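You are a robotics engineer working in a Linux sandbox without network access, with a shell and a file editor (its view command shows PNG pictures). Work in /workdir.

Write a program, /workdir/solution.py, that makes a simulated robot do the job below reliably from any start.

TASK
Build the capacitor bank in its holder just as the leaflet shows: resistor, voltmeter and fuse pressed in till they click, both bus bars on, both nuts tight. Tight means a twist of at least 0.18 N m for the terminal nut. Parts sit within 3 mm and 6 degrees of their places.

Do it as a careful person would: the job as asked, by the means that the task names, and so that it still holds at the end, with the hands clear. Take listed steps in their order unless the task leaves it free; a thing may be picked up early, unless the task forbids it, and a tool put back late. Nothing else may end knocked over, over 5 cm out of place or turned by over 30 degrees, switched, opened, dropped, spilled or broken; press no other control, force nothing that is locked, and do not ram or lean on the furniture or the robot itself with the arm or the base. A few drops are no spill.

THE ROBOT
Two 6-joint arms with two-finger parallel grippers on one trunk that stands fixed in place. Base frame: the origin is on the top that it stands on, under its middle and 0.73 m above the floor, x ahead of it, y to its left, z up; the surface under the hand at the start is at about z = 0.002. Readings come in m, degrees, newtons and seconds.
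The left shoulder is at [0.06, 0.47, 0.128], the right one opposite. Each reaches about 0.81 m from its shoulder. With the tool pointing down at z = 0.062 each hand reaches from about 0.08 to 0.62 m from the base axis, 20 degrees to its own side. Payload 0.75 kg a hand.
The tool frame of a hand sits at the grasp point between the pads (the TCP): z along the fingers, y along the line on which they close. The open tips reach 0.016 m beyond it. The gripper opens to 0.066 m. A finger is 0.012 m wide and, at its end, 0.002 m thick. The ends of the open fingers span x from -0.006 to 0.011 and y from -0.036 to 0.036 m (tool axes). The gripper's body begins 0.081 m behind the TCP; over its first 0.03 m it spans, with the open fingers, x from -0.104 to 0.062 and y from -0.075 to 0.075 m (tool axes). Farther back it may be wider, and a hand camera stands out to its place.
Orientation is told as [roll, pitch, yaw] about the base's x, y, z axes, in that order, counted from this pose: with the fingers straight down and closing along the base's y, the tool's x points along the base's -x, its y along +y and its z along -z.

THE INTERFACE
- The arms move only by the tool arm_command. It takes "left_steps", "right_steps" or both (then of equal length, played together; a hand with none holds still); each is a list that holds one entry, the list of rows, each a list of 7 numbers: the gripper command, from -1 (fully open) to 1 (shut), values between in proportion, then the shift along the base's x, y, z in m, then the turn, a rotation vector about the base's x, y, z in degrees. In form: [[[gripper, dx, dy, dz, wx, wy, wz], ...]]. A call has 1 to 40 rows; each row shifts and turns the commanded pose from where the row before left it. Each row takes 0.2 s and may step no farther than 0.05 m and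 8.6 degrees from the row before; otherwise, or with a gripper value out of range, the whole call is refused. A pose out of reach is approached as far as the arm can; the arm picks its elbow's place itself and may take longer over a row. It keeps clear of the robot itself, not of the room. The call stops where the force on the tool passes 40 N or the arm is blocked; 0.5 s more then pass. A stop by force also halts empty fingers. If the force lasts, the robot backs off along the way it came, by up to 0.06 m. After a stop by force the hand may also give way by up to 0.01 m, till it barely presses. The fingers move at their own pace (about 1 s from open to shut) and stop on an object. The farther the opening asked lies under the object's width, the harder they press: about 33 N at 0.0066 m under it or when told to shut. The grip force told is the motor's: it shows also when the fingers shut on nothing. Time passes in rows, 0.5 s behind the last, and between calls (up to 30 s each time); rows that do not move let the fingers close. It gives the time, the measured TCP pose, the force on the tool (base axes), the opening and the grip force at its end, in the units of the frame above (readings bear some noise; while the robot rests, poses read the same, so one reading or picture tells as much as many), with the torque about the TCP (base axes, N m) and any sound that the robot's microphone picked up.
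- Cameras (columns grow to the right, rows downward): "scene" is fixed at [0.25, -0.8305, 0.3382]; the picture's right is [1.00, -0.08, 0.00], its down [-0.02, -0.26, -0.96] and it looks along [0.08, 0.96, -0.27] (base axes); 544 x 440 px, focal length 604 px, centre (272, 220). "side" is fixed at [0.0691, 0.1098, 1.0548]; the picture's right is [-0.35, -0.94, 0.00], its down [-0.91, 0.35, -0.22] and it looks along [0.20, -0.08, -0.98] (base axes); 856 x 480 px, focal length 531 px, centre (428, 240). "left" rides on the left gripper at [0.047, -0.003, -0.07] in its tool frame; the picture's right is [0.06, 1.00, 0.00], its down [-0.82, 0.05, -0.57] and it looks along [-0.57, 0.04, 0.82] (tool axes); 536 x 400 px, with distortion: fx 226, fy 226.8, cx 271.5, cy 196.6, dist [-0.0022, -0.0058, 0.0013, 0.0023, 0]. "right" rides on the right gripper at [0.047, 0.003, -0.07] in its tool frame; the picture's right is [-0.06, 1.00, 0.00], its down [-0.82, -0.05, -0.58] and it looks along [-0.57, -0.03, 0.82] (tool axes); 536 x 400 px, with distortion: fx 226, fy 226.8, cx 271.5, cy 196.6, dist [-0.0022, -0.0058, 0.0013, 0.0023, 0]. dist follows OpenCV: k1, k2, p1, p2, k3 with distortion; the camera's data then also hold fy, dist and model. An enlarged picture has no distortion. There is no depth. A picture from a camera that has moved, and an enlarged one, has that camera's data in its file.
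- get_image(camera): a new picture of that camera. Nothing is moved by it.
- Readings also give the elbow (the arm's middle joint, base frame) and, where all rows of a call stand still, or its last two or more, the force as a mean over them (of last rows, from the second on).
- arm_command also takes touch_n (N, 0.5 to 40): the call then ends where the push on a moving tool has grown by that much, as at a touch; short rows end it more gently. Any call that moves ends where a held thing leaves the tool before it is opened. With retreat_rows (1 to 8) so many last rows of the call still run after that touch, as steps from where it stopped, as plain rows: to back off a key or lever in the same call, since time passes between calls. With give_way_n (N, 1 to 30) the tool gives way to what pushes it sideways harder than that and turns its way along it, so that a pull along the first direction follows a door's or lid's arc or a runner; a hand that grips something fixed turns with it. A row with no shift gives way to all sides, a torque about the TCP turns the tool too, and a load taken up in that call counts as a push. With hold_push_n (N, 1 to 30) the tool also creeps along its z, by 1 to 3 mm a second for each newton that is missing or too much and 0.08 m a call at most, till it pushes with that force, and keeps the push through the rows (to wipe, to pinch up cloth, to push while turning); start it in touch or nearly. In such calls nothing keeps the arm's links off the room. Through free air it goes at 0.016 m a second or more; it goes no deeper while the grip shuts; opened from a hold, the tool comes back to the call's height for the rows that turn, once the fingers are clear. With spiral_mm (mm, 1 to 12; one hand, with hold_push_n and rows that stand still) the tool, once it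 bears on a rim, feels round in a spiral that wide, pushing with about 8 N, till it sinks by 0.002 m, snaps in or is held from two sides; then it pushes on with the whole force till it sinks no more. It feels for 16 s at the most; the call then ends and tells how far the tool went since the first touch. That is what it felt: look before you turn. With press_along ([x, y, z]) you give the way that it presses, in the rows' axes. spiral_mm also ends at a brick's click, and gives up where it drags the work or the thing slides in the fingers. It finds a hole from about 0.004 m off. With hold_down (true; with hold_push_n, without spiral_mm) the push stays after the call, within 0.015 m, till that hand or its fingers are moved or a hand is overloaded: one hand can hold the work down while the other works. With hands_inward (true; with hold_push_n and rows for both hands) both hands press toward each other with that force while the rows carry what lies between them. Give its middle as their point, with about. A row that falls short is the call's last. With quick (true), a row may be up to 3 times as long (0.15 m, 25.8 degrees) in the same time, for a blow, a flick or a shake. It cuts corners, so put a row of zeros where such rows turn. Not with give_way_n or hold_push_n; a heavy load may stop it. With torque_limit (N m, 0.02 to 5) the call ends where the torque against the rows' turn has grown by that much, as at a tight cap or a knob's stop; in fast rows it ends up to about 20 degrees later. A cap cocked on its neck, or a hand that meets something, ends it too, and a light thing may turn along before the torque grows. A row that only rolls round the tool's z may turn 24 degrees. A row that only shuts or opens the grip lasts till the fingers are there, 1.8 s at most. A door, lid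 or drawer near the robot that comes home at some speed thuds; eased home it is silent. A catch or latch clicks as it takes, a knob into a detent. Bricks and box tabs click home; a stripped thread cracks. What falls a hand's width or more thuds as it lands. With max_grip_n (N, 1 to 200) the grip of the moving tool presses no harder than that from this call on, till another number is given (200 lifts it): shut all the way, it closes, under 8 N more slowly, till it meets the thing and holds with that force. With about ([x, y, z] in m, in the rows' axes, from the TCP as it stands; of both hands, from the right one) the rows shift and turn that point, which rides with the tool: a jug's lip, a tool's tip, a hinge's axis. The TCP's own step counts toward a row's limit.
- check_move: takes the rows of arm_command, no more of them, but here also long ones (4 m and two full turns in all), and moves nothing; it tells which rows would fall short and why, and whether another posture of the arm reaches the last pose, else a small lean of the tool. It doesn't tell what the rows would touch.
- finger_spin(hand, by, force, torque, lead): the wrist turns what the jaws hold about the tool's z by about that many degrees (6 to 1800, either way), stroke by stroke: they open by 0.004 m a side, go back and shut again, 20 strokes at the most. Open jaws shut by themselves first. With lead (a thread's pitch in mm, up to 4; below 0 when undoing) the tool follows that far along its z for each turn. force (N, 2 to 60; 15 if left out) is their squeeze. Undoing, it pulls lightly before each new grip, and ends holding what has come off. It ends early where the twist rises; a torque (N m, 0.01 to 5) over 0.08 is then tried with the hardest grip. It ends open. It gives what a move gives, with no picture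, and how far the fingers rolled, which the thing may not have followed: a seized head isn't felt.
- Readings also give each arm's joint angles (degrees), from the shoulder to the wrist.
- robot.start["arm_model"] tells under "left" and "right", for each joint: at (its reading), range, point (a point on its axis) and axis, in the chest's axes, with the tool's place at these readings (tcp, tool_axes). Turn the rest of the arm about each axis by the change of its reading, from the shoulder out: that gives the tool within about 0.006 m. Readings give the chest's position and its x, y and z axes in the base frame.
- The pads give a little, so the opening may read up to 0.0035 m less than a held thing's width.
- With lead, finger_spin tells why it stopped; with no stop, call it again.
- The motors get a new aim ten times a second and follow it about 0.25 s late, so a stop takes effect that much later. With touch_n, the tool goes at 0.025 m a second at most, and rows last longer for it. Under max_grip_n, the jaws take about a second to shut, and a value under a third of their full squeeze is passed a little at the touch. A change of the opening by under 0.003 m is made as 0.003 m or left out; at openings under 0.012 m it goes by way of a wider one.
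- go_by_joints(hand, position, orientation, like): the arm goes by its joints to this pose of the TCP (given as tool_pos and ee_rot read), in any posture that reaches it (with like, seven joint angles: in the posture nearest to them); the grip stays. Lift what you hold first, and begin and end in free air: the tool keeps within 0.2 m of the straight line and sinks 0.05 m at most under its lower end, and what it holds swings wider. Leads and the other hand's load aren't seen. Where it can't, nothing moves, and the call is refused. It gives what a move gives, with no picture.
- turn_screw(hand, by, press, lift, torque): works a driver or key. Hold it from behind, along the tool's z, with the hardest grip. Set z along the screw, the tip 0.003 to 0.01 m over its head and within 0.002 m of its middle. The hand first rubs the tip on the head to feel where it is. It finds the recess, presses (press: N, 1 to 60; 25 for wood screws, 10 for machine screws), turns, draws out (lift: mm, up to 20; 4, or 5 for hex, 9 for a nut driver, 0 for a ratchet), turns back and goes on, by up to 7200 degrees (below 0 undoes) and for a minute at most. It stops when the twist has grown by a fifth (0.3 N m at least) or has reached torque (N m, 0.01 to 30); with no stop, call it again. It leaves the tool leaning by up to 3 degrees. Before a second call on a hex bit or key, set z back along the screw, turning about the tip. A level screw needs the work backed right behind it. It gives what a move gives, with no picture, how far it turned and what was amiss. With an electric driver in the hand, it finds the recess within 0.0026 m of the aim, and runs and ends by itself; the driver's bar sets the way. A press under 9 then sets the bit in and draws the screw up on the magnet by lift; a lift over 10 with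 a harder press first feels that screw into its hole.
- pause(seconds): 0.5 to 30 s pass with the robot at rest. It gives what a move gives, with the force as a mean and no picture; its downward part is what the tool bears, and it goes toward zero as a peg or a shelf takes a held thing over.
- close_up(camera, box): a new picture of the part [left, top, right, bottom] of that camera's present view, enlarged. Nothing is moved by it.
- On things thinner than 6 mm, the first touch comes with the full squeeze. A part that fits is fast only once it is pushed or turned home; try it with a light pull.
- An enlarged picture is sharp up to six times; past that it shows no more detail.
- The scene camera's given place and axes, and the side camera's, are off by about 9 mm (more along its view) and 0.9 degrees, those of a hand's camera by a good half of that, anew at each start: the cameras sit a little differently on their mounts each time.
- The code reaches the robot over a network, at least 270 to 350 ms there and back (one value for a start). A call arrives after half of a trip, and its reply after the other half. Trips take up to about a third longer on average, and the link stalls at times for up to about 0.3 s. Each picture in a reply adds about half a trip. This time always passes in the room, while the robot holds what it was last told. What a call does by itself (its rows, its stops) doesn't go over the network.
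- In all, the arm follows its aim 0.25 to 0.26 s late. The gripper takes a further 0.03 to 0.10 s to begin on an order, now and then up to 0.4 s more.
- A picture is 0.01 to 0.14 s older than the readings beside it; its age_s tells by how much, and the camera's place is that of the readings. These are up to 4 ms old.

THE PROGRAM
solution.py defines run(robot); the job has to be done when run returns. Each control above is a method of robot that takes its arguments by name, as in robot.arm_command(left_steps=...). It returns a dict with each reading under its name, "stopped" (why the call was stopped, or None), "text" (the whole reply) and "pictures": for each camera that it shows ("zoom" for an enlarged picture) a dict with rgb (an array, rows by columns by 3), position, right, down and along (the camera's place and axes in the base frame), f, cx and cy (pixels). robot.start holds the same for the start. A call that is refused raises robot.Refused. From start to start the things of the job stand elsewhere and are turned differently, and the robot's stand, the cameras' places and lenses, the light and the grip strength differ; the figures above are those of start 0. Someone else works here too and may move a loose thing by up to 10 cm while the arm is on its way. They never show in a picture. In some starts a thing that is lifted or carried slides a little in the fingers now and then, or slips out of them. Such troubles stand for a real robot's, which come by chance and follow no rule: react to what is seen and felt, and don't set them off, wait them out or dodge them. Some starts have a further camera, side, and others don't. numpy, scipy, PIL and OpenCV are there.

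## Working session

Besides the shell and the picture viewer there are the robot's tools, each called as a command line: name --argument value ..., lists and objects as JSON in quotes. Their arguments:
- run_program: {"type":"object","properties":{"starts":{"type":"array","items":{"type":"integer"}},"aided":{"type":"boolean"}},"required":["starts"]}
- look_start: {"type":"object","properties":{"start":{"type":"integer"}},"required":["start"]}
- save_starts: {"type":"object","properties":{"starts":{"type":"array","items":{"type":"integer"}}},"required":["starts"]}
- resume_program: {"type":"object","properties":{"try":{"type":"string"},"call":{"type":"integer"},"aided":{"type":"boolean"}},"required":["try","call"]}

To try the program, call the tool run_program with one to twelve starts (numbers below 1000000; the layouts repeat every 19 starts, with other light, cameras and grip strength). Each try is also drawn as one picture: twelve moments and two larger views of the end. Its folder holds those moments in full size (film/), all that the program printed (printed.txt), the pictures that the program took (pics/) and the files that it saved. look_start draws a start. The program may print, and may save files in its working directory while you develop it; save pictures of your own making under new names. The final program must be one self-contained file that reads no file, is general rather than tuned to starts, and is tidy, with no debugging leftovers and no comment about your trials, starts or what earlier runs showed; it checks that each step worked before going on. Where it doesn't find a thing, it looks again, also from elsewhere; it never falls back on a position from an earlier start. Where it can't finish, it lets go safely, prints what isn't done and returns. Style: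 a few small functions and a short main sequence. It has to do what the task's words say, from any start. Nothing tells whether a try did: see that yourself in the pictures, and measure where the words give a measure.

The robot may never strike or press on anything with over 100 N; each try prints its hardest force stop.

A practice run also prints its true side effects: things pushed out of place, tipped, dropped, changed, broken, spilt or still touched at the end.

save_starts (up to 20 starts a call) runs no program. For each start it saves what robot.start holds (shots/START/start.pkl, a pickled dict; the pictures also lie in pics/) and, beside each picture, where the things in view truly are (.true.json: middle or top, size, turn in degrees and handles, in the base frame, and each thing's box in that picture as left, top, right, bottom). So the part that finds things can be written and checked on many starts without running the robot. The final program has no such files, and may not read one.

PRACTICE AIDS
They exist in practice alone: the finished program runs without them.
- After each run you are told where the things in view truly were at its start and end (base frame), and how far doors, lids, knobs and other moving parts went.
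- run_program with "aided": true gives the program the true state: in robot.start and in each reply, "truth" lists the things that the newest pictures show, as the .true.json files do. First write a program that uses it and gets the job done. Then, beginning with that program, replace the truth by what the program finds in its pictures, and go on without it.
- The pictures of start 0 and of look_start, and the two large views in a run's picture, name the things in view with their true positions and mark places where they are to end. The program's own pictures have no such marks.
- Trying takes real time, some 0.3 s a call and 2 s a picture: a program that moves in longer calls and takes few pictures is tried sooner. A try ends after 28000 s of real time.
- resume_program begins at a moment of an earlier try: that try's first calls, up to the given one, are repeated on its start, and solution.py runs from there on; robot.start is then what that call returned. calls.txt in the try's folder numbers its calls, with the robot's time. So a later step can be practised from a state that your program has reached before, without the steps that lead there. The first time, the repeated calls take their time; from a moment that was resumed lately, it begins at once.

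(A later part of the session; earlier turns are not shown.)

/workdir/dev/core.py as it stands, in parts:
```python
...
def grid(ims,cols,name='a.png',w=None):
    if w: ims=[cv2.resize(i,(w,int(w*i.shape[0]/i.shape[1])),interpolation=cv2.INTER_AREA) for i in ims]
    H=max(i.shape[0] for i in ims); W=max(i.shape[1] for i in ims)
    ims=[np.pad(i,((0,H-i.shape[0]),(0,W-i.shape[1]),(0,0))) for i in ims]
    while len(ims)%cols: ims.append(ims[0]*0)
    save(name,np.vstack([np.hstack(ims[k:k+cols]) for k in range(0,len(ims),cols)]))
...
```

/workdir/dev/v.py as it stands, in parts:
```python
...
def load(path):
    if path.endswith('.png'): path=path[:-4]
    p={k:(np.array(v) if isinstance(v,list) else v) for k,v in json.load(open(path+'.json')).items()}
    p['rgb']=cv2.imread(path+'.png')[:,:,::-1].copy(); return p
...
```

```bash
cd /workdir; show(){ awk -v a=$2 -v b=$3 '{n=substr($0,2,4)+0; if(n>=a&&n<=b)print}' runs/$1/log.txt | grep -v 'stops so far' | cut -c1-230; echo; }; show 027_start126 348 580 | grep -v 'likest\|fit examine' 
```

```text
[348  718.7]     trim miss [ 0.5 -0.7  4.6] max 0.9 rot [-1.4  0.5 -0.1] z 8.6 lag [-0.8 -2.2  3.8] F [ 5.5 -5.3  9.3] short 3.8
[349  720.3]     trim miss [ 0.8 -1.5  4.8] max 1.7 rot [-2.1  0.1 -0. ] z 8.3 lag [-1.5 -0.7 -0.3] F [ 2.9 -3.  13.5] short 4.0
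[350  721.4]   pushed False [1.7 0.2]
[351  722.9]     opening 50 -> 49.9 force 0.0 tool moved [ 0.   0.5 -0.2 -0.1  0.1  0. ]
[354  727.0]   fit place_seen holder share 0.87 moved [-0.1 -0.2 -0.5  0.1 -0.   0. ] at [361.2  61.    9.5]
[354  727.0]   fit look_into can share 0.97 moved [ 0.8 -1.1 -0.  -1.  -0.3 -0.1] at [359.5 141.2   9.5]
[354  727.0]   fit look_into can share 0.98 moved [ 0.9 -1.1 -9.3 -1.  -0.4 -0.1] at [359.5 141.1  10. ]
[354  727.0] INTO can [ 0.8 -1.1 -0.  -1.1 -0.3 -0.1] foot 0.6 (array([369., 141.,  45.]), [(-90.0, 0)])
[354  727.0] RESULT [ 2.  -0.  -0.5 -0.2 -2.  -0. ] (array([369., 141.,  45.]), [(-90.0, 0)]) goal [357.8 141.9  45.3]
[354  727.0] CHECKPOINT can call 354
[354  727.0] MOVE can cost 0.2 left lean 0>0 width 40 from [369.2 358.9  37.3] to [361.6  33.9  10. ] place 2
[356  731.9]   fit look_at can share 0.92 moved [-0.8 -0.4 -0.1 -0.1  0.1  0.2] at [370.8 356.8   2. ]
[358  734.1]   fit look_at can share 0.93 moved [ 0.2 -0.1 -0.3 -0.2  0.  -0.1] at [370.6 356.8   1.7]
[361  739.1]     trim miss [-0.2 -0.4 -0.7] max 0.5 rot [0.2 0.9 0. ] z 37.0 lag [ 2.9 -0.4  6.8] F [ 2.9 -1.   3.3] short -1.3
[362  741.1]     opening 0 -> 38.9 force 33.2 tool moved [-0.  -0.1  0.1 -0.  -0.   0.2]
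[363  743.0]       TRUTH can capacitor [378. 360.  56.] -160.0 0
[364  743.0]   fit check_hold can share 0.93 moved [-0.1  0.5 -0.3  0.5  0.2  0.4] at [367.4 357.9  20.8]
[364  743.0] held [ 0.2  0.   1.7 -0.6  0.6 -0.4] 0.0389
[365  746.0]       TRUTH can capacitor [315. 434.  20.] -166.0 90
[365  746.0]    * arm_command stopped in row 5 (left hand): the held thing left the tool; the commanded pose is now the measured one stopped in row 5 (left hand): the held thing left the tool; the commanded pose is now the measure
[365  746.0] TROUBLE Trouble('the left hand was stopped on its way') hand [385.1 319.1 167.7] opening 0.0 truth (array([315., 434.,  20.]), [(-166.0, 90)])
[366  747.8]     opening 50 -> 49.7 force 0.0 tool moved [ 0.3 -0.2  0.   0.   0.1 -0.1]
[367  749.9] CHECKPOINT find call 367
[371  758.3] GLIMPSES can (0.31,0.40)
[373  763.4] EXAMINE can [299.5 433.8  18.1] -> [302.  434.9  19.3] -166 [-0.8  0.6 -0. ] (array([315., 434.,  20.]), [(-166.0, 90)])
[373  763.4] MISSING []
[373  763.4] CHECKPOINT can call 373
[373  763.4] MOVE can cost 1.6 left lean 0>0 width 40 from [267.4 402.9  37.4] to [361.6  33.9  10. ] place 2
[375  775.7]   fit look_at can share 0.90 moved [-0.6  0.5 -0.2  0.1 -0.2  0.6] at [266.6 406.3   1.9]
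[376  777.9]       TRUTH launcher base [260. 680.  38.] -90.0 0
[377  777.9]   fit look_at can share 0.90 moved [ 0.   0.1 -0.1  0.3 -0.2  0. ] at [266.6 406.4   1.8]
[380  783.3]     trim miss [0.3 0.6 1.6] max 0.7 rot [0.1 0.7 0.3] z 39.0 lag [ 1.2 -0.4  3.3] F [ 3.2 -0.6  2.8] short 1.0
[381  784.8]     trim miss [-0.7  1.  -0.1] max 1.2 rot [-0.1  0.3  0.2] z 35.7 lag [ 2.  -1.4  4. ] F [ 6.  -0.7  0.5] short -0.6
[382  786.4]     opening 0 -> 38.9 force 33.4 tool moved [ 0.3 -0.1 -0.   0.   0.1  0.1]
[383  788.3]       TRUTH can capacitor [278. 404.  59.] 5.0 0
[384  788.3]   fit check_hold can share 0.87 moved [-0.2  0.1  0.1  0.2  0.  -0. ] at [265.1 408.4  23.5]
[384  788.3] held [-0.3 -0.  -0.2 -0.2 -0.4  0. ] 0.0389
[386  793.9]   fit check_hold can share 0.91 moved [ 0.1  0.1 -0.2  0.1 -0.1 -0.1] at [359.9  32.  105.5]
[386  793.9] held [-0.3  0.  -0.  -0.1 -0.5  0.1] 0.0389
[389  798.0]   fit check_hold can share 0.88 moved [ 0.  -0.1  0.  -0.2 -0.   0. ] at [362.4  33.4  39.7]
[389  798.0] held [-0.3  0.  -0.   0.2 -0.5 -0. ] 0.0389
[390  798.0]   fit place_seen holder share 0.82 moved [ 0.7 -0.2  0.9 -0.2 -0.   0.1] at [361.3  60.2  10.9]
[391  800.8]     trim miss [ 0.4  0.8 -1.4] max 1.0 rot [ 0.9  0.6 -0.3] z 33.7 lag [ 1.5 -4.6 15.8] F [ 6.2 -9.8  1.3] short -1.9
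[392  802.2]     trim miss [0.9 0.  2.9] max 1.0 rot [ 0.6  0.4 -0.2] z 32.8 lag [ 0.8 -4.6 13.4] F [ 5.1 -8.1  1.6] short 2.3
[393  803.5]     trim miss [-0.4 -0.8 -0.5] max 0.9 rot [ 0.5  0.6 -0. ] z 28.2 lag [ 1.4 -3.8 14.6] F [ 4.8 -5.8  0.9] short -1.1
[394  804.8]     trim miss [-0.2 -1.1  1.3] max 1.1 rot [ 0.4  0.6 -0. ] z 27.7 lag [ 1.6 -2.9 13.6] F [ 4.5 -9.3  0.9] short 1.0
[395  806.0]     trim miss [ 0.4  1.3 -1.2] max 1.5 rot [0.7 0.5 0.4] z 25.2 lag [ 1.2 -4.4 14.9] F [ 1.8 -2.6 -0.9] short -1.4
[396  807.3]     trim miss [ 0.4  1.3 -0.2] max 1.4 rot [ 0.7  0.5 -0.1] z 25.2 lag [ 0.8 -5.5 15.1] F [ 0.   1.  -2.4] short -0.2
[397  808.6]     trim miss [-0.9  0.6  0. ] max 1.1 rot [ 0.5  0.8 -0.1] z 25.4 lag [ 1.7 -5.9 15.1] F [-6.4  8.9 -3.8] short 0.1
[398  809.8]     trim miss [-0.7  0.5  0.2] max 1.0 rot [ 0.5  0.8 -0.1] z 25.6 lag [ 2.3 -6.4 15. ] F [-5.4  7.8 -3.8] short 0.2
[399  811.1]     trim miss [ 0.2 -0.8  0.1] max 0.9 rot [ 0.3  0.6 -0.1] z 25.9 lag [ 2.  -5.5 14.9] F [ 0.1 -0.5  0.7] short 0.1
[400  812.6]     trim miss [ 1.1 -2.6  3.9] max 2.8 rot [-0.2  0.3 -0.1] z 25.0 lag [ 1.1 -3.1 11.6] F [ 2.5 -5.7  2.3] short 3.2
[401  814.2]       TRUTH can capacitor [370.  32.  57.] -89.0 1
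[401  814.2]     trim miss [ 0.3 -0.2  0.6] max 0.6 rot [0.4 0.4 0.4] z 20.5 lag [ 1.  -3.3 11.7] F [ 4.7 -7.2  2.5] short -0.1
[402  815.7]       TRUTH can capacitor [369.  33.  50.] -90.0 1
[402  815.7]     trim miss [-0.5  0.7 -1.3] max 0.9 rot [ 0.4  0.4 -0.1] z 14.2 lag [ 1.6 -4.1 13.7] F [ 3.7 -5.7  0.4] short -2.0
[403  817.2]       TRUTH can capacitor [369.  33.  47.] -90.0 1
[403  817.2]     trim miss [-0.   0.1  2.1] max 0.2 rot [ 0.2  0.2 -0.2] z 11.4 lag [ 1.6 -4.2 12.4] F [ 4.7 -6.9  1.5] short 1.4
[404  818.7]     trim miss [-0.2  0.   3. ] max 0.2 rot [-0.   0.2  0.2] z 9.4 lag [ 1.7 -4.2 10.2] F [ 5.4 -9.7  8.5] short 2.2
[405  820.2]     trim miss [-0.1 -0.2  4.7] max 0.3 rot [-0.5 -0.1  0.1] z 9.2 lag [ 1.8 -4.   6.2] F [ 4.3 -6.7 10.9] short 4.0
[406  821.3]   pushed False [ 0.2 -1.4]
[407  822.7]     opening 50 -> 49.9 force 0.0 tool moved [-0.  -0.   0.   0.  -0.   0.1]
[410  826.9]   fit place_seen holder share 0.92 moved [ 1.2 -0.3  0.3  0.   0.   0.1] at [361.2  59.7  10.3]
[410  826.9]   fit look_into can share 0.97 moved [ 0.5 -0.5 -0.4 -0.9 -0.3  0.1] at [360.9  32.2   9.9]
[410  826.9]   fit look_into can share 0.97 moved [ 0.6 -0.5 -9.9 -0.9 -0.3  0. ] at [360.9  32.1  10.2]
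[410  826.9] INTO can [ 0.5 -0.5 -0.4 -1.  -0.3  0.1] foot 0.1 (array([369.,  33.,  45.]), [(-90.0, 0)])
[410  826.9] RESULT [ 0.8 -0.2 -0.4 -0.1 -0.5  0.2] (array([369.,  33.,  45.]), [(-90.0, 0)]) goal [358.6  33.9  45.3]
[410  826.9] CHECKPOINT can call 410
[410  826.9] MOVE can cost 6.6 left lean 41>-50 width 40 from [302.  434.9  19.3] to [228. 140.   1.] place None
[412  842.9]   fit look_at can share 0.81 moved [-0.7 -1.3  0.2 -0.6 -0.1 -0.5] at [309.7 400.6  20.9]
[414  845.4]   fit look_at can share 0.78 moved [ 0.2  0.1 -0.2 -0.1 -0.1 -0.3] at [309.5 400.4  20.8]
[417  850.8]     trim miss [0.5 0.1 0.8] max 0.5 rot [-0.3  0.6 -0.5] z 13.4 lag [1.4 0.4 2.4] F [1.7 1.3 3.6] short 0.3
[418  852.3]     trim miss [ 0.7 -0.   0.4] max 0.7 rot [-0.2  0.3 -0.2] z 11.4 lag [0.8 0.5 2.4] F [2.  1.5 3.5] short 0.1
[419  853.8]     opening 0 -> 38.7 force 32.7 tool moved [ 0.3 -0.5  0.6 -0.  -0.  -0. ]
[420  856.2]       TRUTH can capacitor [314. 432.  20.] -172.0 90
[420  856.2]    * arm_command stopped in row 5 (left hand): the held thing left the tool; the commanded pose is now the measured one stopped in row 5 (left hand): the held thing left the tool; the commanded pose is now the measure
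[420  856.2] TROUBLE Trouble('the left hand was stopped on its way') hand [302.8 442.1  59.4] opening 0.0 truth (array([314., 432.,  20.]), [(-172.0, 90)])
[421  858.1]       TRUTH can capacitor [274. 426.  25.] 8.0 90
[421  858.1]     opening 50 -> 50.2 force 0.0 tool moved [ 0.2  0.1 -0.2  0.   0.1 -0.1]
[422  860.2] CHECKPOINT find call 422
[426  868.1] GLIMPSES can 
[439  895.5] GLIMPSES can 
[457  935.3] GLIMPSES can (0.25,0.42) (0.27,0.38)
[460  945.3] EXAMINE can [237.6 390.6  22.9] -> NO
[462  951.0] EXAMINE can [248.3 411.9  24.9] -> NO
[487 1006.8] GLIMPSES can (0.24,0.41) (0.27,0.38) (0.29,0.47)
[490 1023.9] EXAMINE can [262.2 380.2  23.6] -> NO
[492 1028.5] EXAMINE can [250.2 411.6  24.5] -> NO
[494 1035.1] EXAMINE can [296.  432.5  24.3] -> NO
[494 1035.1] MISSING ['can']
[494 1035.1] CHECKPOINT find call 494
[507 1061.5] GLIMPSES can 
[525 1099.3] GLIMPSES can (0.27,0.38)
[528 1111.3] EXAMINE can [251.4 414.7  25.3] -> [265.6 418.9  24.4] -171 [ 0.2 -1.  -0.1] (array([275., 427.,  25.]), [(8.0, 90)])
[528 1111.3] MISSING []
[528 1111.3] CHECKPOINT can call 528
[528 1111.3] MOVE can cost 4.7 left lean -43>50 width 40 from [265.6 418.9  24.4] to [222.4  18.5   1. ] place None
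[530 1128.0]   fit look_at can share 0.66 moved [0.4 1.2 1.1 0.8 0.4 0.6] at [259.1 452.7  22.2]
[532 1130.5]   fit look_at can share 0.66 moved [ 0.2  0.2  0.4  0.5  0.  -0.6] at [259.  452.3  22.1]
[535 1136.0]     trim miss [-0.4  0.1  0.5] max 0.5 rot [1.  0.9 0.1] z 13.6 lag [ 1.6 -0.9  2.4] F [ 2.2 -1.5  3.4] short -0.0
[536 1138.0]     opening 0 -> 38.7 force 33.2 tool moved [ 0.2  0.1  0.9 -0.2  0.2 -0.2]
[537 1139.8]       TRUTH can capacitor [274. 428.  46.] 8.0 89
[538 1139.8]   fit check_hold can share 0.75 moved [-0.6  1.1 -0.8  0.6  0.5  0.1] at [257.4 454.5  42.6]
[538 1139.8] held [-0.7  0.   1.  -0.3 -2.   0.1] 0.0387
[540 1145.8]   fit check_hold can share 0.72 moved [-0.7  0.4  0.2  0.5  1.  -0.5] at [225.   19.8 105.8]
[540 1145.8] held [-0.7 -0.2  0.8 -0.2 -2.8  1. ] 0.0387
[541 1149.3]       TRUTH can capacitor [236.  20.  39.] -56.0 179
[543 1152.0]     trim miss [ 0.4 -1.5  2. ] max 2.7 rot [ 0.8  0.6 -1.3] z 10.5 lag [ 2.  -1.1  8.1] F [ 5.1 -4.7  0.5] short 1.7
[544 1153.2]     trim miss [ 0.3 -1.6  3.9] max 2.3 rot [ 0.4  0.7 -0.6] z 10.5 lag [1.8 0.2 4.5] F [ 3.  -3.6  3.8] short 3.6
[545 1154.5]     trim miss [ 0.2 -1.7  4. ] max 2.0 rot [ 0.1  0.5 -0.6] z 10.6 lag [1.8 1.6 1. ] F [ 4.9 -5.7  6.3] short 3.5
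[546 1155.8]     trim miss [-0.2 -1.4  3.8] max 1.8 rot [-0.4 -0.  -0.3] z 10.5 lag [ 2.   2.8 -2.4] F [ 4.9 -3.6  9.4] short 3.3
[547 1157.0]     trim miss [-0.3 -1.5  3.9] max 1.7 rot [-0.4 -0.1  0. ] z 10.5 lag [ 2.3  4.2 -5.6] F [ 4.6 -3.  10.7] short 3.3
[548 1158.3]     trim miss [-0.4 -1.4  4. ] max 2.0 rot [-0.7 -0.4  0.4] z 10.3 lag [ 2.6  5.5 -8.8] F [ 3.7 -2.7 13.9] short 3.3
[549 1159.6]     trim miss [-0.3 -1.6  3.8] max 2.4 rot [-0.6 -0.7  0.8] z 10.0 lag [  2.7   7.2 -11.8] F [ 2.8 -1.9 18. ] short 2.9
[550 1160.8]     trim miss [-0.3 -1.6  3.9] max 2.8 rot [-0.8 -1.   1.4] z 9.7 lag [  2.9   8.7 -14.7] F [ 2.8 -0.3 19. ] short 3.0
[551 1162.1]     trim miss [-0.4 -1.4  3.9] max 3.0 rot [-1.1 -1.3  1.6] z 9.4 lag [  3.1  10.1 -17.5] F [ 2.4 -3.4 21.9] short 2.8
[551 1162.1] TROUBLE Trouble("something is in the hand's way") hand [225.7  21.3  60.3] opening 0.0387 truth (array([369., 141.,  45.]), [(-90.0, 0)])
[551 1162.1] END cpu 166 rss 761
```

```bash
cd /workdir; cat dev/fits.py dev/c4.py dev/core.py dev/sheet.py; ls runs/027_start120/fits | grep -E '^(390)'; ls runs/027_start121/fits | grep can | head -40; ls runs/027_start125/fits | grep can| sed -n 1,60p | tr '\n' ' '; ls runs/027_start126/fits | grep can | tr '\n' ' '
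```

```text
import os
os.environ.setdefault('SRC','s[0-9]_*.py')
from core import *
def loadfit(f):
    d=pickle.load(open(f,'rb')); rgb=cv2.imdecode(d['png'],1)
    d['view']=View(dict(rgb=rgb,f=d['f'],cx=d['c'][0],cy=d['c'][1]),d['cam']); d['file']=f
    d['others']=[((HOLDER if k=='holder' else SHAPES[k]) if isinstance(k,str) else finger_shape(k,1.5),P) for k,P in d['others']]
    return d
# examine on logged pictures
os_=__import__('os'); os_.environ['SRC']='s*_*.py'
from fits import *
import core,time,re
ims=[]
run=sys.argv[1]; pat=sys.argv[2]
for dname in sorted(glob.glob(f'/workdir/runs/{run}*')):
    log=open(dname+'/log.txt').read(); b=loadckpt(sorted(glob.glob(dname+'/ckpt/*.pkl'))[0])
    for f in sorted(glob.glob(f'{dname}/fits/*_{pat}*.pkl')):
        d=pickle.load(open(f,'rb'))
        if d['who']!='examine': continue
        d=loadfit(f); v=d['view']; kind=KINDS[d['name']]; n=int(os.path.basename(f).split('_')[0])
        core.close_look=lambda *a:(v,d['others']); b.parts=[]; b.is_upset=len(sys.argv)>3
        res=[]; _l=core.likeliest
        def lk(*x): r=_l(*x); res.append(r); return r
        core.likeliest=lk; t=time.time(); examine(b,kind,d['out']); core.likeliest=_l
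        old=re.search(r'\[ *%d +[\d.]+\] EXAMINE.*-> (.*)'%n,log).group(1)
        if not res: print(f[18:-4],'no spots',old[:20]); continue
        T,m,sh=res[-1]
        print(f[18:-4].replace('/fits',''),'OK' if b.parts else 'no',f'm {m:.2f} sh {sh:.2f}',show6(inv(d['out'])@T).round(0),f'{time.time()-t:.1f}s','| old','NO' if old=='NO' else old[-48:])
import glob,json,pickle,os,sys
def _src(pats):
    for p in pats:
        for f in sorted(glob.glob('/workdir/src/'+p)):
            exec(compile(open(f).read(),f,'exec'),globals())
_src(os.environ.get('SRC','s*_*.py').split())
np.set_printoptions(precision=2,suppress=True,linewidth=170)
def campose(p):
    T=np.eye(4); T[:3,:3]=Rotation.from_matrix(np.array([p['right'],p['down'],p['along']]).T).as_matrix(); T[:3,3]=p['position']; return T
def loadpic(path):
    if path.endswith('.png'): path=path[:-4]
    p={k:(np.array(v) if isinstance(v,list) else v) for k,v in json.load(open(path+'.json')).items()}
    p['rgb']=cv2.imread(path+'.png')[:,:,::-1].copy()
    return undist(p)
def undist(p):
    if 'dist' in p:
        p=dict(p)
        K=np.array([[p['f'],0,p['cx']],[0,p['fy'],p['cy']],[0,0,1]]); K2=K.copy(); K2[1,1]=p['f']
        p['rgb']=cv2.undistort(p['rgb'],K,np.array(p.pop('dist')),None,K2)
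    return p
def loadview(path):
    p=loadpic(path); return View(p,campose(p))
def draw(view,shape,T,others=(),img=None,k=2,reach=3):
    if img is None: img=cv2.resize(view.rgb,None,fx=k,fy=k,interpolation=cv2.INTER_CUBIC)
    e=outline(view,shape,T,list(others))
    if len(e[0]):
        off,st,px,n=find_edges(view,T,e,reach)
        for p,s,o in zip(px,st,off):
            cv2.circle(img,tuple(((p+0.5)*k-0.5).round().astype(int)),1,(0,255,0) if s>0.5 and abs(o)<1.5 else (255,0,255),-1 if k>1 else 1)
    return img
def save(name,rgb): cv2.imwrite('/workdir/pics/'+name,np.ascontiguousarray(rgb[:,:,::-1]))
def grid(ims,cols,name='a.png',w=None):
    if w: ims=[cv2.resize(i,(w,int(w*i.shape[0]/i.shape[1])),interpolation=cv2.INTER_AREA) for i in ims]
    H=max(i.shape[0] for i in ims); W=max(i.shape[1] for i in ims)
    ims=[np.pad(i,((0,H-i.shape[0]),(0,W-i.shape[1]),(0,0))) for i in ims]
    while len(ims)%cols: ims.append(ims[0]*0)
    save(name,np.vstack([np.hstack(ims[k:k+cols]) for k in range(0,len(ims),cols)]))
def show6(T): t=twist(T); return np.r_[t[:3]*1000,t[3:]/DEG]
def loadckpt(path):
    st=pickle.load(open(path,'rb')); arms=[]
    for d in st['arms']:
        a=Arm.__new__(Arm); a.__dict__.update(d); arms.append(a)
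    b=Bench(arms,st['holder'])
    for name,d in st['parts']:
        p=Part(KINDS[name],None); p.__dict__.update(d); b.parts.append(p)
    return b
import sys,cv2,numpy as np,glob
def sheet(files,out,cols=3,w=520,label=True):
    ims=[]
    for f in files:
        i=cv2.imread(f) if isinstance(f,str) else f
        i=cv2.resize(i,(w,int(w*i.shape[0]/i.shape[1])),interpolation=cv2.INTER_AREA)
        if label and isinstance(f,str): cv2.putText(i,f.split('/')[-1][:-4],(4,14),0,0.5,(255,0,255),1)
        ims.append(i)
    rows=[]
    for k in range(0,len(ims),cols):
        r=ims[k:k+cols]; h=max(i.shape[0] for i in r)
        r=[np.pad(i,((0,h-i.shape[0]),(0,0),(0,0))) for i in r]
        while len(r)<cols: r.append(r[0]*0)
        rows.append(np.hstack(r))
    cv2.imwrite(out,np.vstack(rows))
if __name__=='__main__':
    sheet(sys.argv[3:],'/workdir/pics/a.png',int(sys.argv[1]),int(sys.argv[2]))
390_can.jpg
390_can.pkl
390_canx.jpg
390_canx.pkl
390_canxx.jpg
390_canxx.pkl
390_canxxx.jpg
390_canxxx.pkl
390_canxxxx.jpg
390_canxxxx.pkl
062_can.jpg
062_can.pkl
062_canx.jpg
062_canx.pkl
064_can.jpg
064_can.pkl
064_canx.jpg
064_canx.pkl
066_can.jpg
066_can.pkl
066_canx.jpg
066_canx.pkl
097_can.jpg
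097_can.pkl
097_canx.jpg
097_canx.pkl
288_can.jpg
288_can.pkl
290_can.jpg
290_can.pkl
298_can.jpg
298_can.pkl
300_can.jpg
300_can.pkl
303_can.jpg
303_can.pkl
318_can.jpg
318_can.pkl
318_canx.jpg
318_canx.pkl
320_can.jpg
320_can.pkl
322_can.jpg
322_can.pkl
331_can.jpg
331_can.pkl
342_can.jpg
342_can.pkl
342_canx.jpg
342_canx.pkl
063_can.jpg 063_can.pkl 063_canx.jpg 063_canx.pkl 065_can.jpg 065_can.pkl 065_canx.jpg 065_canx.pkl 067_can.jpg 067_can.pkl 067_canx.jpg 067_canx.pkl 070_can.jpg 070_can.pkl 070_canx.jpg 070_canx.pkl 323_can.jpg 323_can.pkl 325_can.jpg 325_can.pkl 332_can.jpg 332_can.pkl 334_can.jpg 334_can.pkl 337_can.jpg 337_can.pkl 354_can.jpg 354_can.pkl 354_canx.jpg 354_canx.pkl 356_can.jpg 356_can.pkl 358_can.jpg 358_can.pkl 365_can.jpg 365_can.pkl 376_can.jpg 376_can.pkl 376_canx.jpg 376_canx.pkl 376_canxx.jpg 376_canxx.pkl 376_canxxx.jpg 376_canxxx.pkl 376_canxxxx.jpg 376_canxxxx.pkl 378_can.jpg 378_can.pkl 380_can.jpg 380_can.pkl 389_can.jpg 389_can.pkl 391_can.jpg 391_can.pkl 394_can.jpg 394_can.pkl 408_can.jpg 408_can.pkl 427_can.jpg 427_can.pkl 062_can.jpg 062_can.pkl 062_canx.jpg 062_canx.pkl 064_can.jpg 064_can.pkl 064_canx.jpg 064_canx.pkl 066_can.jpg 066_can.pkl 066_canx.jpg 066_canx.pkl 068_can.jpg 068_can.pkl 068_canx.jpg 068_canx.pkl 289_can.jpg 289_can.pkl 291_can.jpg 291_can.pkl 299_can.jpg 299_can.pkl 301_can.jpg 301_can.pkl 304_can.jpg 304_can.pkl 321_can.jpg 321_can.pkl 321_canx.jpg 321_canx.pkl 323_can.jpg 323_can.pkl 325_can.jpg 325_can.pkl 332_can.jpg 332_can.pkl 334_can.jpg 334_can.pkl 337_can.jpg 337_can.pkl 354_can.jpg 354_can.pkl 354_canx.jpg 354_canx.pkl 356_can.jpg 356_can.pkl 358_can.jpg 358_can.pkl 364_can.jpg 364_can.pkl 373_can.jpg 373_can.pkl 373_canx.jpg 373_canx.pkl 373_canxx.jpg 373_canxx.pkl 373_canxxx.jpg 373_canxxx.pkl 373_canxxxx.jpg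 373_canxxxx.pkl 375_can.jpg 375_can.pkl 377_can.jpg 377_can.pkl 384_can.jpg 384_can.pkl 386_can.jpg 386_can.pkl 389_can.jpg 389_can.pkl 410_can.jpg 410_can.pkl 410_canx.jpg 410_canx.pkl 412_can.jpg 412_can.pkl 414_can.jpg 414_can.pkl 460_can.jpg 460_can.pkl 460_canx.jpg 460_canx.pkl 460_canxx.jpg 460_canxx.pkl 460_canxxx.jpg 460_canxxx.pkl 460_canxxxx.jpg 460_canxxxx.pkl 462_can.jpg 462_can.pkl 462_canx.jpg 462_canx.pkl 462_canxx.jpg 462_canxx.pkl 462_canxxx.jpg 462_canxxx.pkl 462_canxxxx.jpg 462_canxxxx.pkl 490_can.jpg 490_can.pkl 490_canx.jpg 490_canx.pkl 490_canxx.jpg 490_canxx.pkl 490_canxxx.jpg 490_canxxx.pkl 490_canxxxx.jpg 490_canxxxx.pkl 492_can.jpg 492_can.pkl 492_canx.jpg 492_canx.pkl 492_canxx.jpg 492_canxx.pkl 492_canxxx.jpg 492_canxxx.pkl 492_canxxxx.jpg 492_canxxxx.pkl 494_can.jpg 494_can.pkl 494_canx.jpg 494_canx.pkl 494_canxx.jpg 494_canxx.pkl 494_canxxx.jpg 494_canxxx.pkl 494_canxxxx.jpg 494_canxxxx.pkl 528_can.jpg 528_can.pkl 528_canx.jpg 528_canx.pkl 528_canxx.jpg 528_canxx.pkl 528_canxxx.jpg 528_canxxx.pkl 528_canxxxx.jpg 528_canxxxx.pkl 530_can.jpg 530_can.pkl 532_can.jpg 532_can.pkl 538_can.jpg 538_can.pkl 540_can.jpg 540_can.pkl 
```

```bash
cd /workdir; cat > dev/raw.py <<'E'
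# raw pictures of logged fits
from fits import *
ims=[]
for f in sys.argv[3:]:
    d=pickle.load(open('/workdir/runs/'+f+'.pkl','rb')); im=cv2.imdecode(d['png'],1).copy()
    cv2.putText(im,f.replace('/fits','')[4:],(4,14),0,0.5,(255,0,255),1); ims.append(im)
grid(ims,int(sys.argv[1]),w=int(sys.argv[2]))
E
cd dev; OMP_NUM_THREADS=1 python3 raw.py 3 536 027_start120/fits/390_can 027_start121/fits/342_can 027_start125/fits/376_can 027_start126/fits/373_can 027_start126/fits/412_can 027_start126/fits/462_can 027_start126/fits/492_can 027_start126/fits/528_can 027_start126/fits/532_can
```

```text
(no output)
```

View /workdir/pics/a.png

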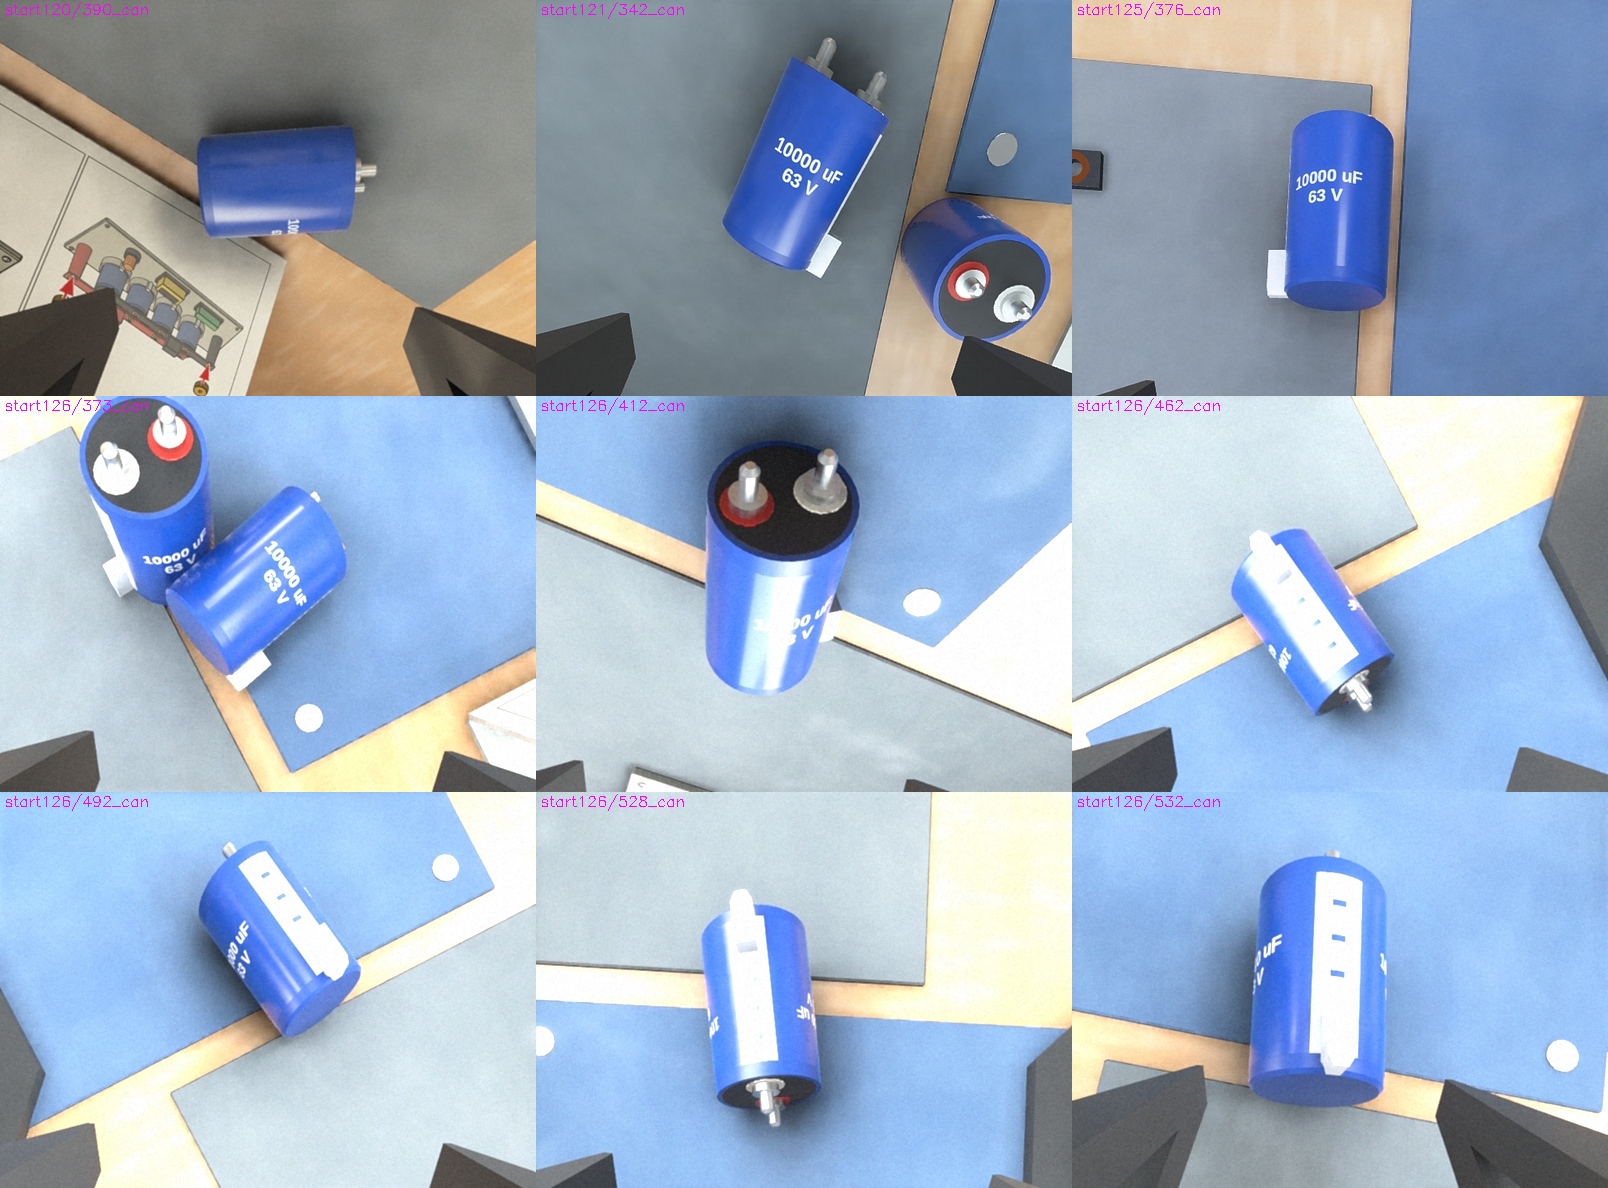

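```bash
cd /workdir; grep -h "MOVE" runs/025_*/log.txt runs/027_*/log.txt | grep -v 'place None' | sed -E 's/.*MOVE (.*) cost ([0-9.]+) (left|right) lean (-?[0-9]+)>(-?[0-9]+) width ([0-9]+).*/\1 \5 w\6/' | awk '{k=$0; c[k]++} END{for(k in c) print k, "x" c[k]}' | sort | tr '\n' ';'; echo; grep -h "MOVE" runs/025_*/log.txt | grep  'place None' | cut -c14-130; awk '{n=substr($0,2,4)+0; if(n>=240)print}' runs/027_start127/log.txt | grep -v 'stops so far\|likest\|fit ex' | cut -c1-180 | head -50; ls runs/027_start127 runs/027_start127/pics | head -30
```

```text
black bar -10 w12 x1;black bar -20 w12 x2;black bar 0 w12 x11;black bar 20 w12 x1;can -10 w40 x10;can -20 w40 x3;can 0 w40 x49;can 10 w40 x12;can 20 w40 x5;fuse -40 w18 x10;fuse 0 w18 x10;fuse 50 w18 x3;nut 0 w28 x32;red bar -10 w12 x3;red bar -20 w12 x1;red bar 0 w12 x6;red bar 10 w12 x4;red bar 20 w12 x1;red bar 40 w12 x1;resistor -10 w15 x2;resistor 0 w15 x16;resistor 10 w15 x2;voltmeter -10 w26 x2;voltmeter -10 w48 x1;voltmeter 0 w26 x13;voltmeter 0 w48 x5;voltmeter 10 w26 x3;voltmeter 10 w48 x2;
MOVE resistor cost 6.7 right lean -40>50 width 50 from [ 383.9 -230.1    9.9] to [235. -20.   1.] place None
MOVE fuse cost 10.0 right lean 10>10 width 18 from [262.9  51.7  13.4] to [ 134. -100.   10.] place None
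MOVE fuse cost 6.7 right lean 51>-40 width 18 from [ 150.3 -103.3   10.9] to [ 245. -100.    1.] place None
MOVE black bar cost 3.3 left lean -19>-20 width 12 from [232.5 342.4  14.8] to [245. 100.   1.] place None
MOVE nut cost 4.0 right lean -18>-20 width 28 from [ 202.5 -356.7   11.1] to [245.    0.    1.1] place None
MOVE resistor cost 9.1 left lean -19>-20 width 22 from [163.8  59.3   5.8] to [140.5  94.5   8.6] place None
MOVE resistor cost 12.0 left lean -20>-20 width 22 from [89.  67.4  4.7] to [144.5  -9.5   8.6] place None
MOVE resistor cost 6.5 left lean -41>50 width 50 from [149.6  -1.2   5.9] to [235.   0.   1.] place None
MOVE voltmeter cost 2.7 right lean 19>20 width 26 from [442.1  15.4  15.9] to [235.   0.   1.] place None
MOVE resistor cost 9.3 left lean -9>-10 width 22 from [471.   77.5   9.7] to [140.5 105.5   8.6] place None
MOVE resistor cost 6.7 left lean -40>50 width 50 from [150.5  98.    8.8] to [235.  60.   1.] place None
MOVE fuse cost 11.9 right lean 0>0 width 18 from [448.8 -64.6  12.4] to [ 251. -140.   10.] place None
MOVE fuse cost 9.5 right lean -7>-10 width 18 from [ 238.9 -138.7   13.3] to [136.1   8.   10. ] place None
MOVE nut cost 2.0 right lean 11>10 width 28 from [ 184.2 -125.8    8.1] to [245.    0.    1.1] place None
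MOVE resistor cost 10.0 right lean 20>20 width 50 from [ 439.1 -278.8    9.7] to [ 109.  -100.     8.6] place None
MOVE resistor cost 6.9 right lean -40>50 width 50 from [119.5 -99.6   6.6] to [170. 110.   1.] place None
MOVE fuse cost 8.7 right lean 0>0 width 18 from [ 381.1 -355.    12.2] to [ 217.  -126.1   10. ] place None
MOVE fuse cost 7.0 right lean 50>-40 width 18 from [ 225.9 -139.2   11.7] to [ 225. -140.    1.] place None
MOVE can cost 3.0 left lean -30>-30 width 40 from [99.7 78.4 34.5] to [ 227.6 -141.5    1. ] place None
MOVE nut cost 2.1 right lean 11>10 width 28 from [ 454.2 -127.7   13.3] to [235.    0.    1.1] place None
MOVE resistor cost 10.3 left lean 30>30 width 22 from [478.2 -39.    9.8] to [235.  111.    8.6] place None
MOVE resistor cost 6.9 left lean -40>50 width 50 from [235.6  99.5   9. ] to [235.   0.   1.] place None
MOVE fuse cost 10.7 right lean 10>10 width 18 from [ 448.8 -297.7   13.1] to [ 134. -100.   10.] place None
MOVE can cost 2.1 left lean -10>-10 width 40 from [261.2 251.2  37.6] to [233.5  17.4   1. ] place None
MOVE black bar cost 5.3 right lean -21>-20 width 12 from [168.    4.5  11.6] to [160.  40.   1.] place None
MOVE nut cost 2.1 right lean 11>10 width 28 from [ 306.9 -295.    12.9] to [245.    0.    1.1] place None
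MOVE resistor cost 9.1 left lean -1>0 width 22 from [205.2  28.2   8.4] to [219.5   0.5   8.6] place None
MOVE resistor cost 6.8 left lean -40>50 width 50 from [225.3   9.    8.9] to [225.  10.   1.] place None
MOVE fuse cost 11.4 left lean 21>20 width 18 from [467.4   2.1  13.6] to [136.1  -8.   10. ] place None
MOVE can cost 1.9 left lean 10>10 width 40 from [471.7  76.8  38.6] to [238.  -0.   1.] place None
MOVE red bar cost 7.0 right lean 28>30 width 28 from [  76.3 -194.8   12.8] to [235. -70.   1.] place None
MOVE nut cost 2.1 right lean -9>-10 width 28 from [ 258.1 -231.    12.1] to [235.    0.    1.1] place None
MOVE resistor cost 9.2 left lean 10>10 width 22 from [473.   81.6  10.4] to [174.5  49.5   8.6] place None
MOVE resistor cost 6.7 right lean 50>-40 width 50 from [180.8  38.4   7.5] to [235.   0.   1.] place None
MOVE fuse cost 7.6 right lean 50>-40 width 18 from [ 403.9 -195.3   14.8] to [ 245. -100.    1.] place None
MOVE can cost 2.8 right lean -30>-30 width 40 from [113.9   9.   35.7] to [ 233.5 -102.6    1. ] place None
MOVE nut cost 2.3 right lean 10>10 width 28 from [ 319.1 -164.7   13.4] to [245.    0.    1.1] place None
MOVE resistor cost 8.8 right lean 1>0 width 22 from [235.3 -28.3  10.5] to [ 229.5 -109.5    8.6] place None
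MOVE resistor cost 7.0 left lean -40>50 width 50 from [235.7 -98.5  10. ] to [235. 100.   1.] place None
MOVE fuse cost 9.4 right lean 10>10 width 18 from [ 376.1 -289.6   12.8] to [136.1 -92.   10. ] place None
MOVE fuse cost 6.9 right lean 51>-40 width 18 from [ 148.2 -103.2   10.2] to [ 245. -100.    1.] place None
MOVE can cost 3.6 left lean -30>-30 width 40 from [95.  26.7 36.3] to [232.4 -98.5   1. ] place None
MOVE nut cost 5.0 right lean 31>30 width 28 from [  69.8 -169.6   10.1] to [245.    0.    1.1] place None
MOVE resistor cost 8.6 right lean 20>20 width 22 from [467.2 -66.3   9.8] to [235.5  94.5   8.6] place None
MOVE resistor cost 6.0 left lean -40>50 width 50 from [246.  100.8   9.9] to [ 235. -100.    1.] place None
MOVE fuse cost 9.2 right lean 10>10 width 18 from [ 481.9 -372.2   13.9] to [ 134. -100.   10.] place None
MOVE fuse cost 6.6 right lean 51>-40 width 18 from [151.4 -91.4   9.9] to [ 245. -100.    1.] place None
MOVE can cost 2.0 left lean 10>10 width 40 from [445.7  47.3  38.1] to [235.   3.   1.] place None
MOVE can cost 2.1 left lean -10>-10 width 40 from [152.5 125.5  34.3] to [237.6   1.5   1. ] place None
MOVE resistor cost 10.5 right lean 9>10 width 50 from [454.3 -31.2  10.4] to [ 219.5 -130.5    8.6] place None
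MOVE resistor cost 7.3 right lean -40>50 width 50 from [ 225.  -138.8    9.4] to [235.  90.   1.] place None
MOVE fuse cost 8.7 left lean -40>50 width 18 from [440.9 116.8  14.6] to [245.  30.   1.] place None
MOVE fuse cost 10.9 right lean 20>20 width 18 from [180.1  60.7  11.6] to [ 227.  -126.1   10. ] place None
MOVE nut cost 2.5 left lean 10>10 width 28 from [467.9  29.4  13.2] to [235.  100.    1.1] place None
[240  513.6]   fit check_hold fuse share 0.75 moved [-0.2  0.7 -0.3  0.1 -0.1 -0.1] at [133.  -90.9  29.7]
[240  513.6] held [-1.3  0.2 -1.3  0.  -0.1  0.1] 0.0166
[242  521.3]       TRUTH fuse cartridge [250. -16.  14.] 37.0 90
[242  521.3]     opening 23 -> 22.5 force 0.0 tool moved [-0.4 -0.   0.1  0.1 -0.   0. ]
[243  522.9]     opening 0 -> 0.0 force 25.7 tool moved [-0.3  0.1  0.1  0.1  0.1 -0. ]
[243  522.9] INDUCED DROP fuse 0.9 [284.9 -39.7 138.1]
[243  522.9] TROUBLE Trouble('induced drop') hand [284.9 -39.7 138.1] opening 0.0 truth (array([250., -16.,  14.]), [(37.0, 90)])
[244  524.5]     opening 28 -> 28.1 force 0.1 tool moved [ 0.2  0.5 -0.6  0.1  0.  -0.1]
[245  526.6] CHECKPOINT find call 245
[249  534.7] GLIMPSES fuse (0.33,-0.31) (0.37,0.40)
[251  539.1] EXAMINE fuse [ 327.4 -307.3   18.1] -> NO
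[254  549.3] EXAMINE fuse [355.9 393.3  12.3] -> NO
[267  576.6] GLIMPSES fuse (0.33,-0.31) (0.32,-0.31) (0.60,-0.06)
[269  582.1] EXAMINE fuse [ 325.  -313.3   16.6] -> NO
[271  588.0] EXAMINE fuse [593.9 -74.8   8.9] -> NO
[289  625.8] GLIMPSES fuse (0.35,-0.31) (0.44,-0.27) (0.49,-0.26) (0.34,-0.27) (0.32,-0.32) (0.26,-0.32) (0.25,-0.31) (0.33,-0.31)
[291  631.7] EXAMINE fuse [ 335.5 -314.3   10.3] -> NO
[293  636.7] EXAMINE fuse [ 427.6 -266.4    9.5] -> NO
[295  640.6] EXAMINE fuse [ 477.5 -256.6    9.6] -> NO
[297  645.0] EXAMINE fuse [ 356.  -266.6   10. ] -> NO
[299  650.7] EXAMINE fuse [ 319.9 -319.7   16.3] -> NO
[301  659.2] EXAMINE fuse [ 256.8 -319.9   16.7] -> NO
[327  718.1] GLIMPSES fuse (0.35,-0.30) (0.31,-0.32) (0.51,0.23) (0.51,0.22) (0.59,-0.13) (0.27,0.39) (0.59,-0.16) (0.59,-0.17) (0.33,-0.33) (0.26,-0.32) (0.32,-0.32) (0.34,-0.34) 
[329  725.1] EXAMINE fuse [ 336.8 -312.1    9.8] -> NO
[332  735.3] EXAMINE fuse [510.9 212.5   9.5] -> NO
[335  747.0] EXAMINE fuse [ 588.9 -110.     8.3] -> NO
[338  758.7] EXAMINE fuse [252.  386.6   8. ] -> NO
[341  771.4] EXAMINE fuse [ 594.5 -147.4    8.3] -> NO
[344  783.3] EXAMINE fuse [ 330.5 -325.9   16.7] -> NO
[346  787.6] EXAMINE fuse [ 257.3 -320.5   16. ] -> NO
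[348  793.3] EXAMINE fuse [ 407.9 -375.9   18.5] -> NO
[348  793.3] MISSING ['fuse']
[348  793.3] CHECKPOINT find call 348
[362  825.1] GLIMPSES fuse (0.32,-0.31) (0.32,-0.31) (0.26,-0.02) (0.60,-0.06)
[364  830.1] EXAMINE fuse [ 324.8 -313.    16.4] -> NO
[367  842.2] EXAMINE fuse [592.7 -75.8   9.2] -> NO
[384  879.5] GLIMPSES fuse (0.35,-0.31) (0.32,-0.31) (0.33,-0.31) (0.34,-0.33) (0.33,-0.27)
[386  887.4] EXAMINE fuse [ 331.4 -315.6   10.3] -> NO
[388  894.0] EXAMINE fuse [ 350.5 -266.9   10. ] -> NO
[414  952.6] GLIMPSES fuse (0.31,-0.32) (0.35,-0.31) (0.60,-0.11) (0.60,-0.11) (0.51,0.22) (0.51,0.21) (0.59,-0.13) (0.59,-0.16)
[416  959.9] EXAMINE fuse [ 325.8 -317.7   10.1] -> NO
[418  968.0] EXAMINE fuse [597.9 -97.7   8.4] -> NO
[421  980.5] EXAMINE fuse [512.  208.4   9.7] -> NO
[424  990.8] EXAMINE fuse [ 589.5 -110.3    7.8] -> NO
[426  995.1] EXAMINE fuse [ 593.3 -142.6    7.9] -> NO
[426  995.1] MISSING ['fuse']
[427 1000.6] END cpu 127 rss 743
runs/027_start127:
calls.txt
ckpt
film
film.png
fits
log.txt
pics
printed.txt
solution.py

runs/027_start127/pics:
000_left.json
000_left.png
000_right.json
000_right.png
000_scene.json
000_scene.png
000_side.json
000_side.png
005_zoom.json
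005_zoom.png
008_zoom.json
008_zoom.png
010_zoom.json
010_zoom.png
013_zoom.json
013_zoom.png
015_zoom.json
015_zoom.png
```

```bash
cd /workdir; ls runs/027_start127/pics | grep -E '^(24[5-9]|25[0-9]|26[0-7]|35|36)' | grep png | tr '\n' ' '; python3 dev/sheet.py 2 700 runs/027_start127/pics/24[79]_zoom.png
```

```text
252_zoom.png 254_zoom.png 351_zoom.png 353_zoom.png 355_zoom.png 357_zoom.png 359_zoom.png 362_zoom.png 364_zoom.png 367_zoom.png 369_zoom.png [ WARN:0@0.007] global loadsave.cpp:275 findDecoder imread_('runs/027_start127/pics/24[79]_zoom.png'): can't open/read file: check file path/integrity
Traceback (most recent call last):
  File "/workdir/dev/sheet.py", line 17, in <module>
    sheet(sys.argv[3:],'/workdir/pics/a.png',int(sys.argv[1]),int(sys.argv[2]))
    ~~~~~^^^^^^^^^^^^^^^^^^^^^^^^^^^^^^^^^^^^^^^^^^^^^^^^^^^^^^^^^^^^^^^^^^^^^^
  File "/workdir/dev/sheet.py", line 6, in sheet
    i=cv2.resize(i,(w,int(w*i.shape[0]/i.shape[1])),interpolation=cv2.INTER_AREA)
                            ^^^^^^^
AttributeError: 'NoneType' object has no attribute 'shape'
```

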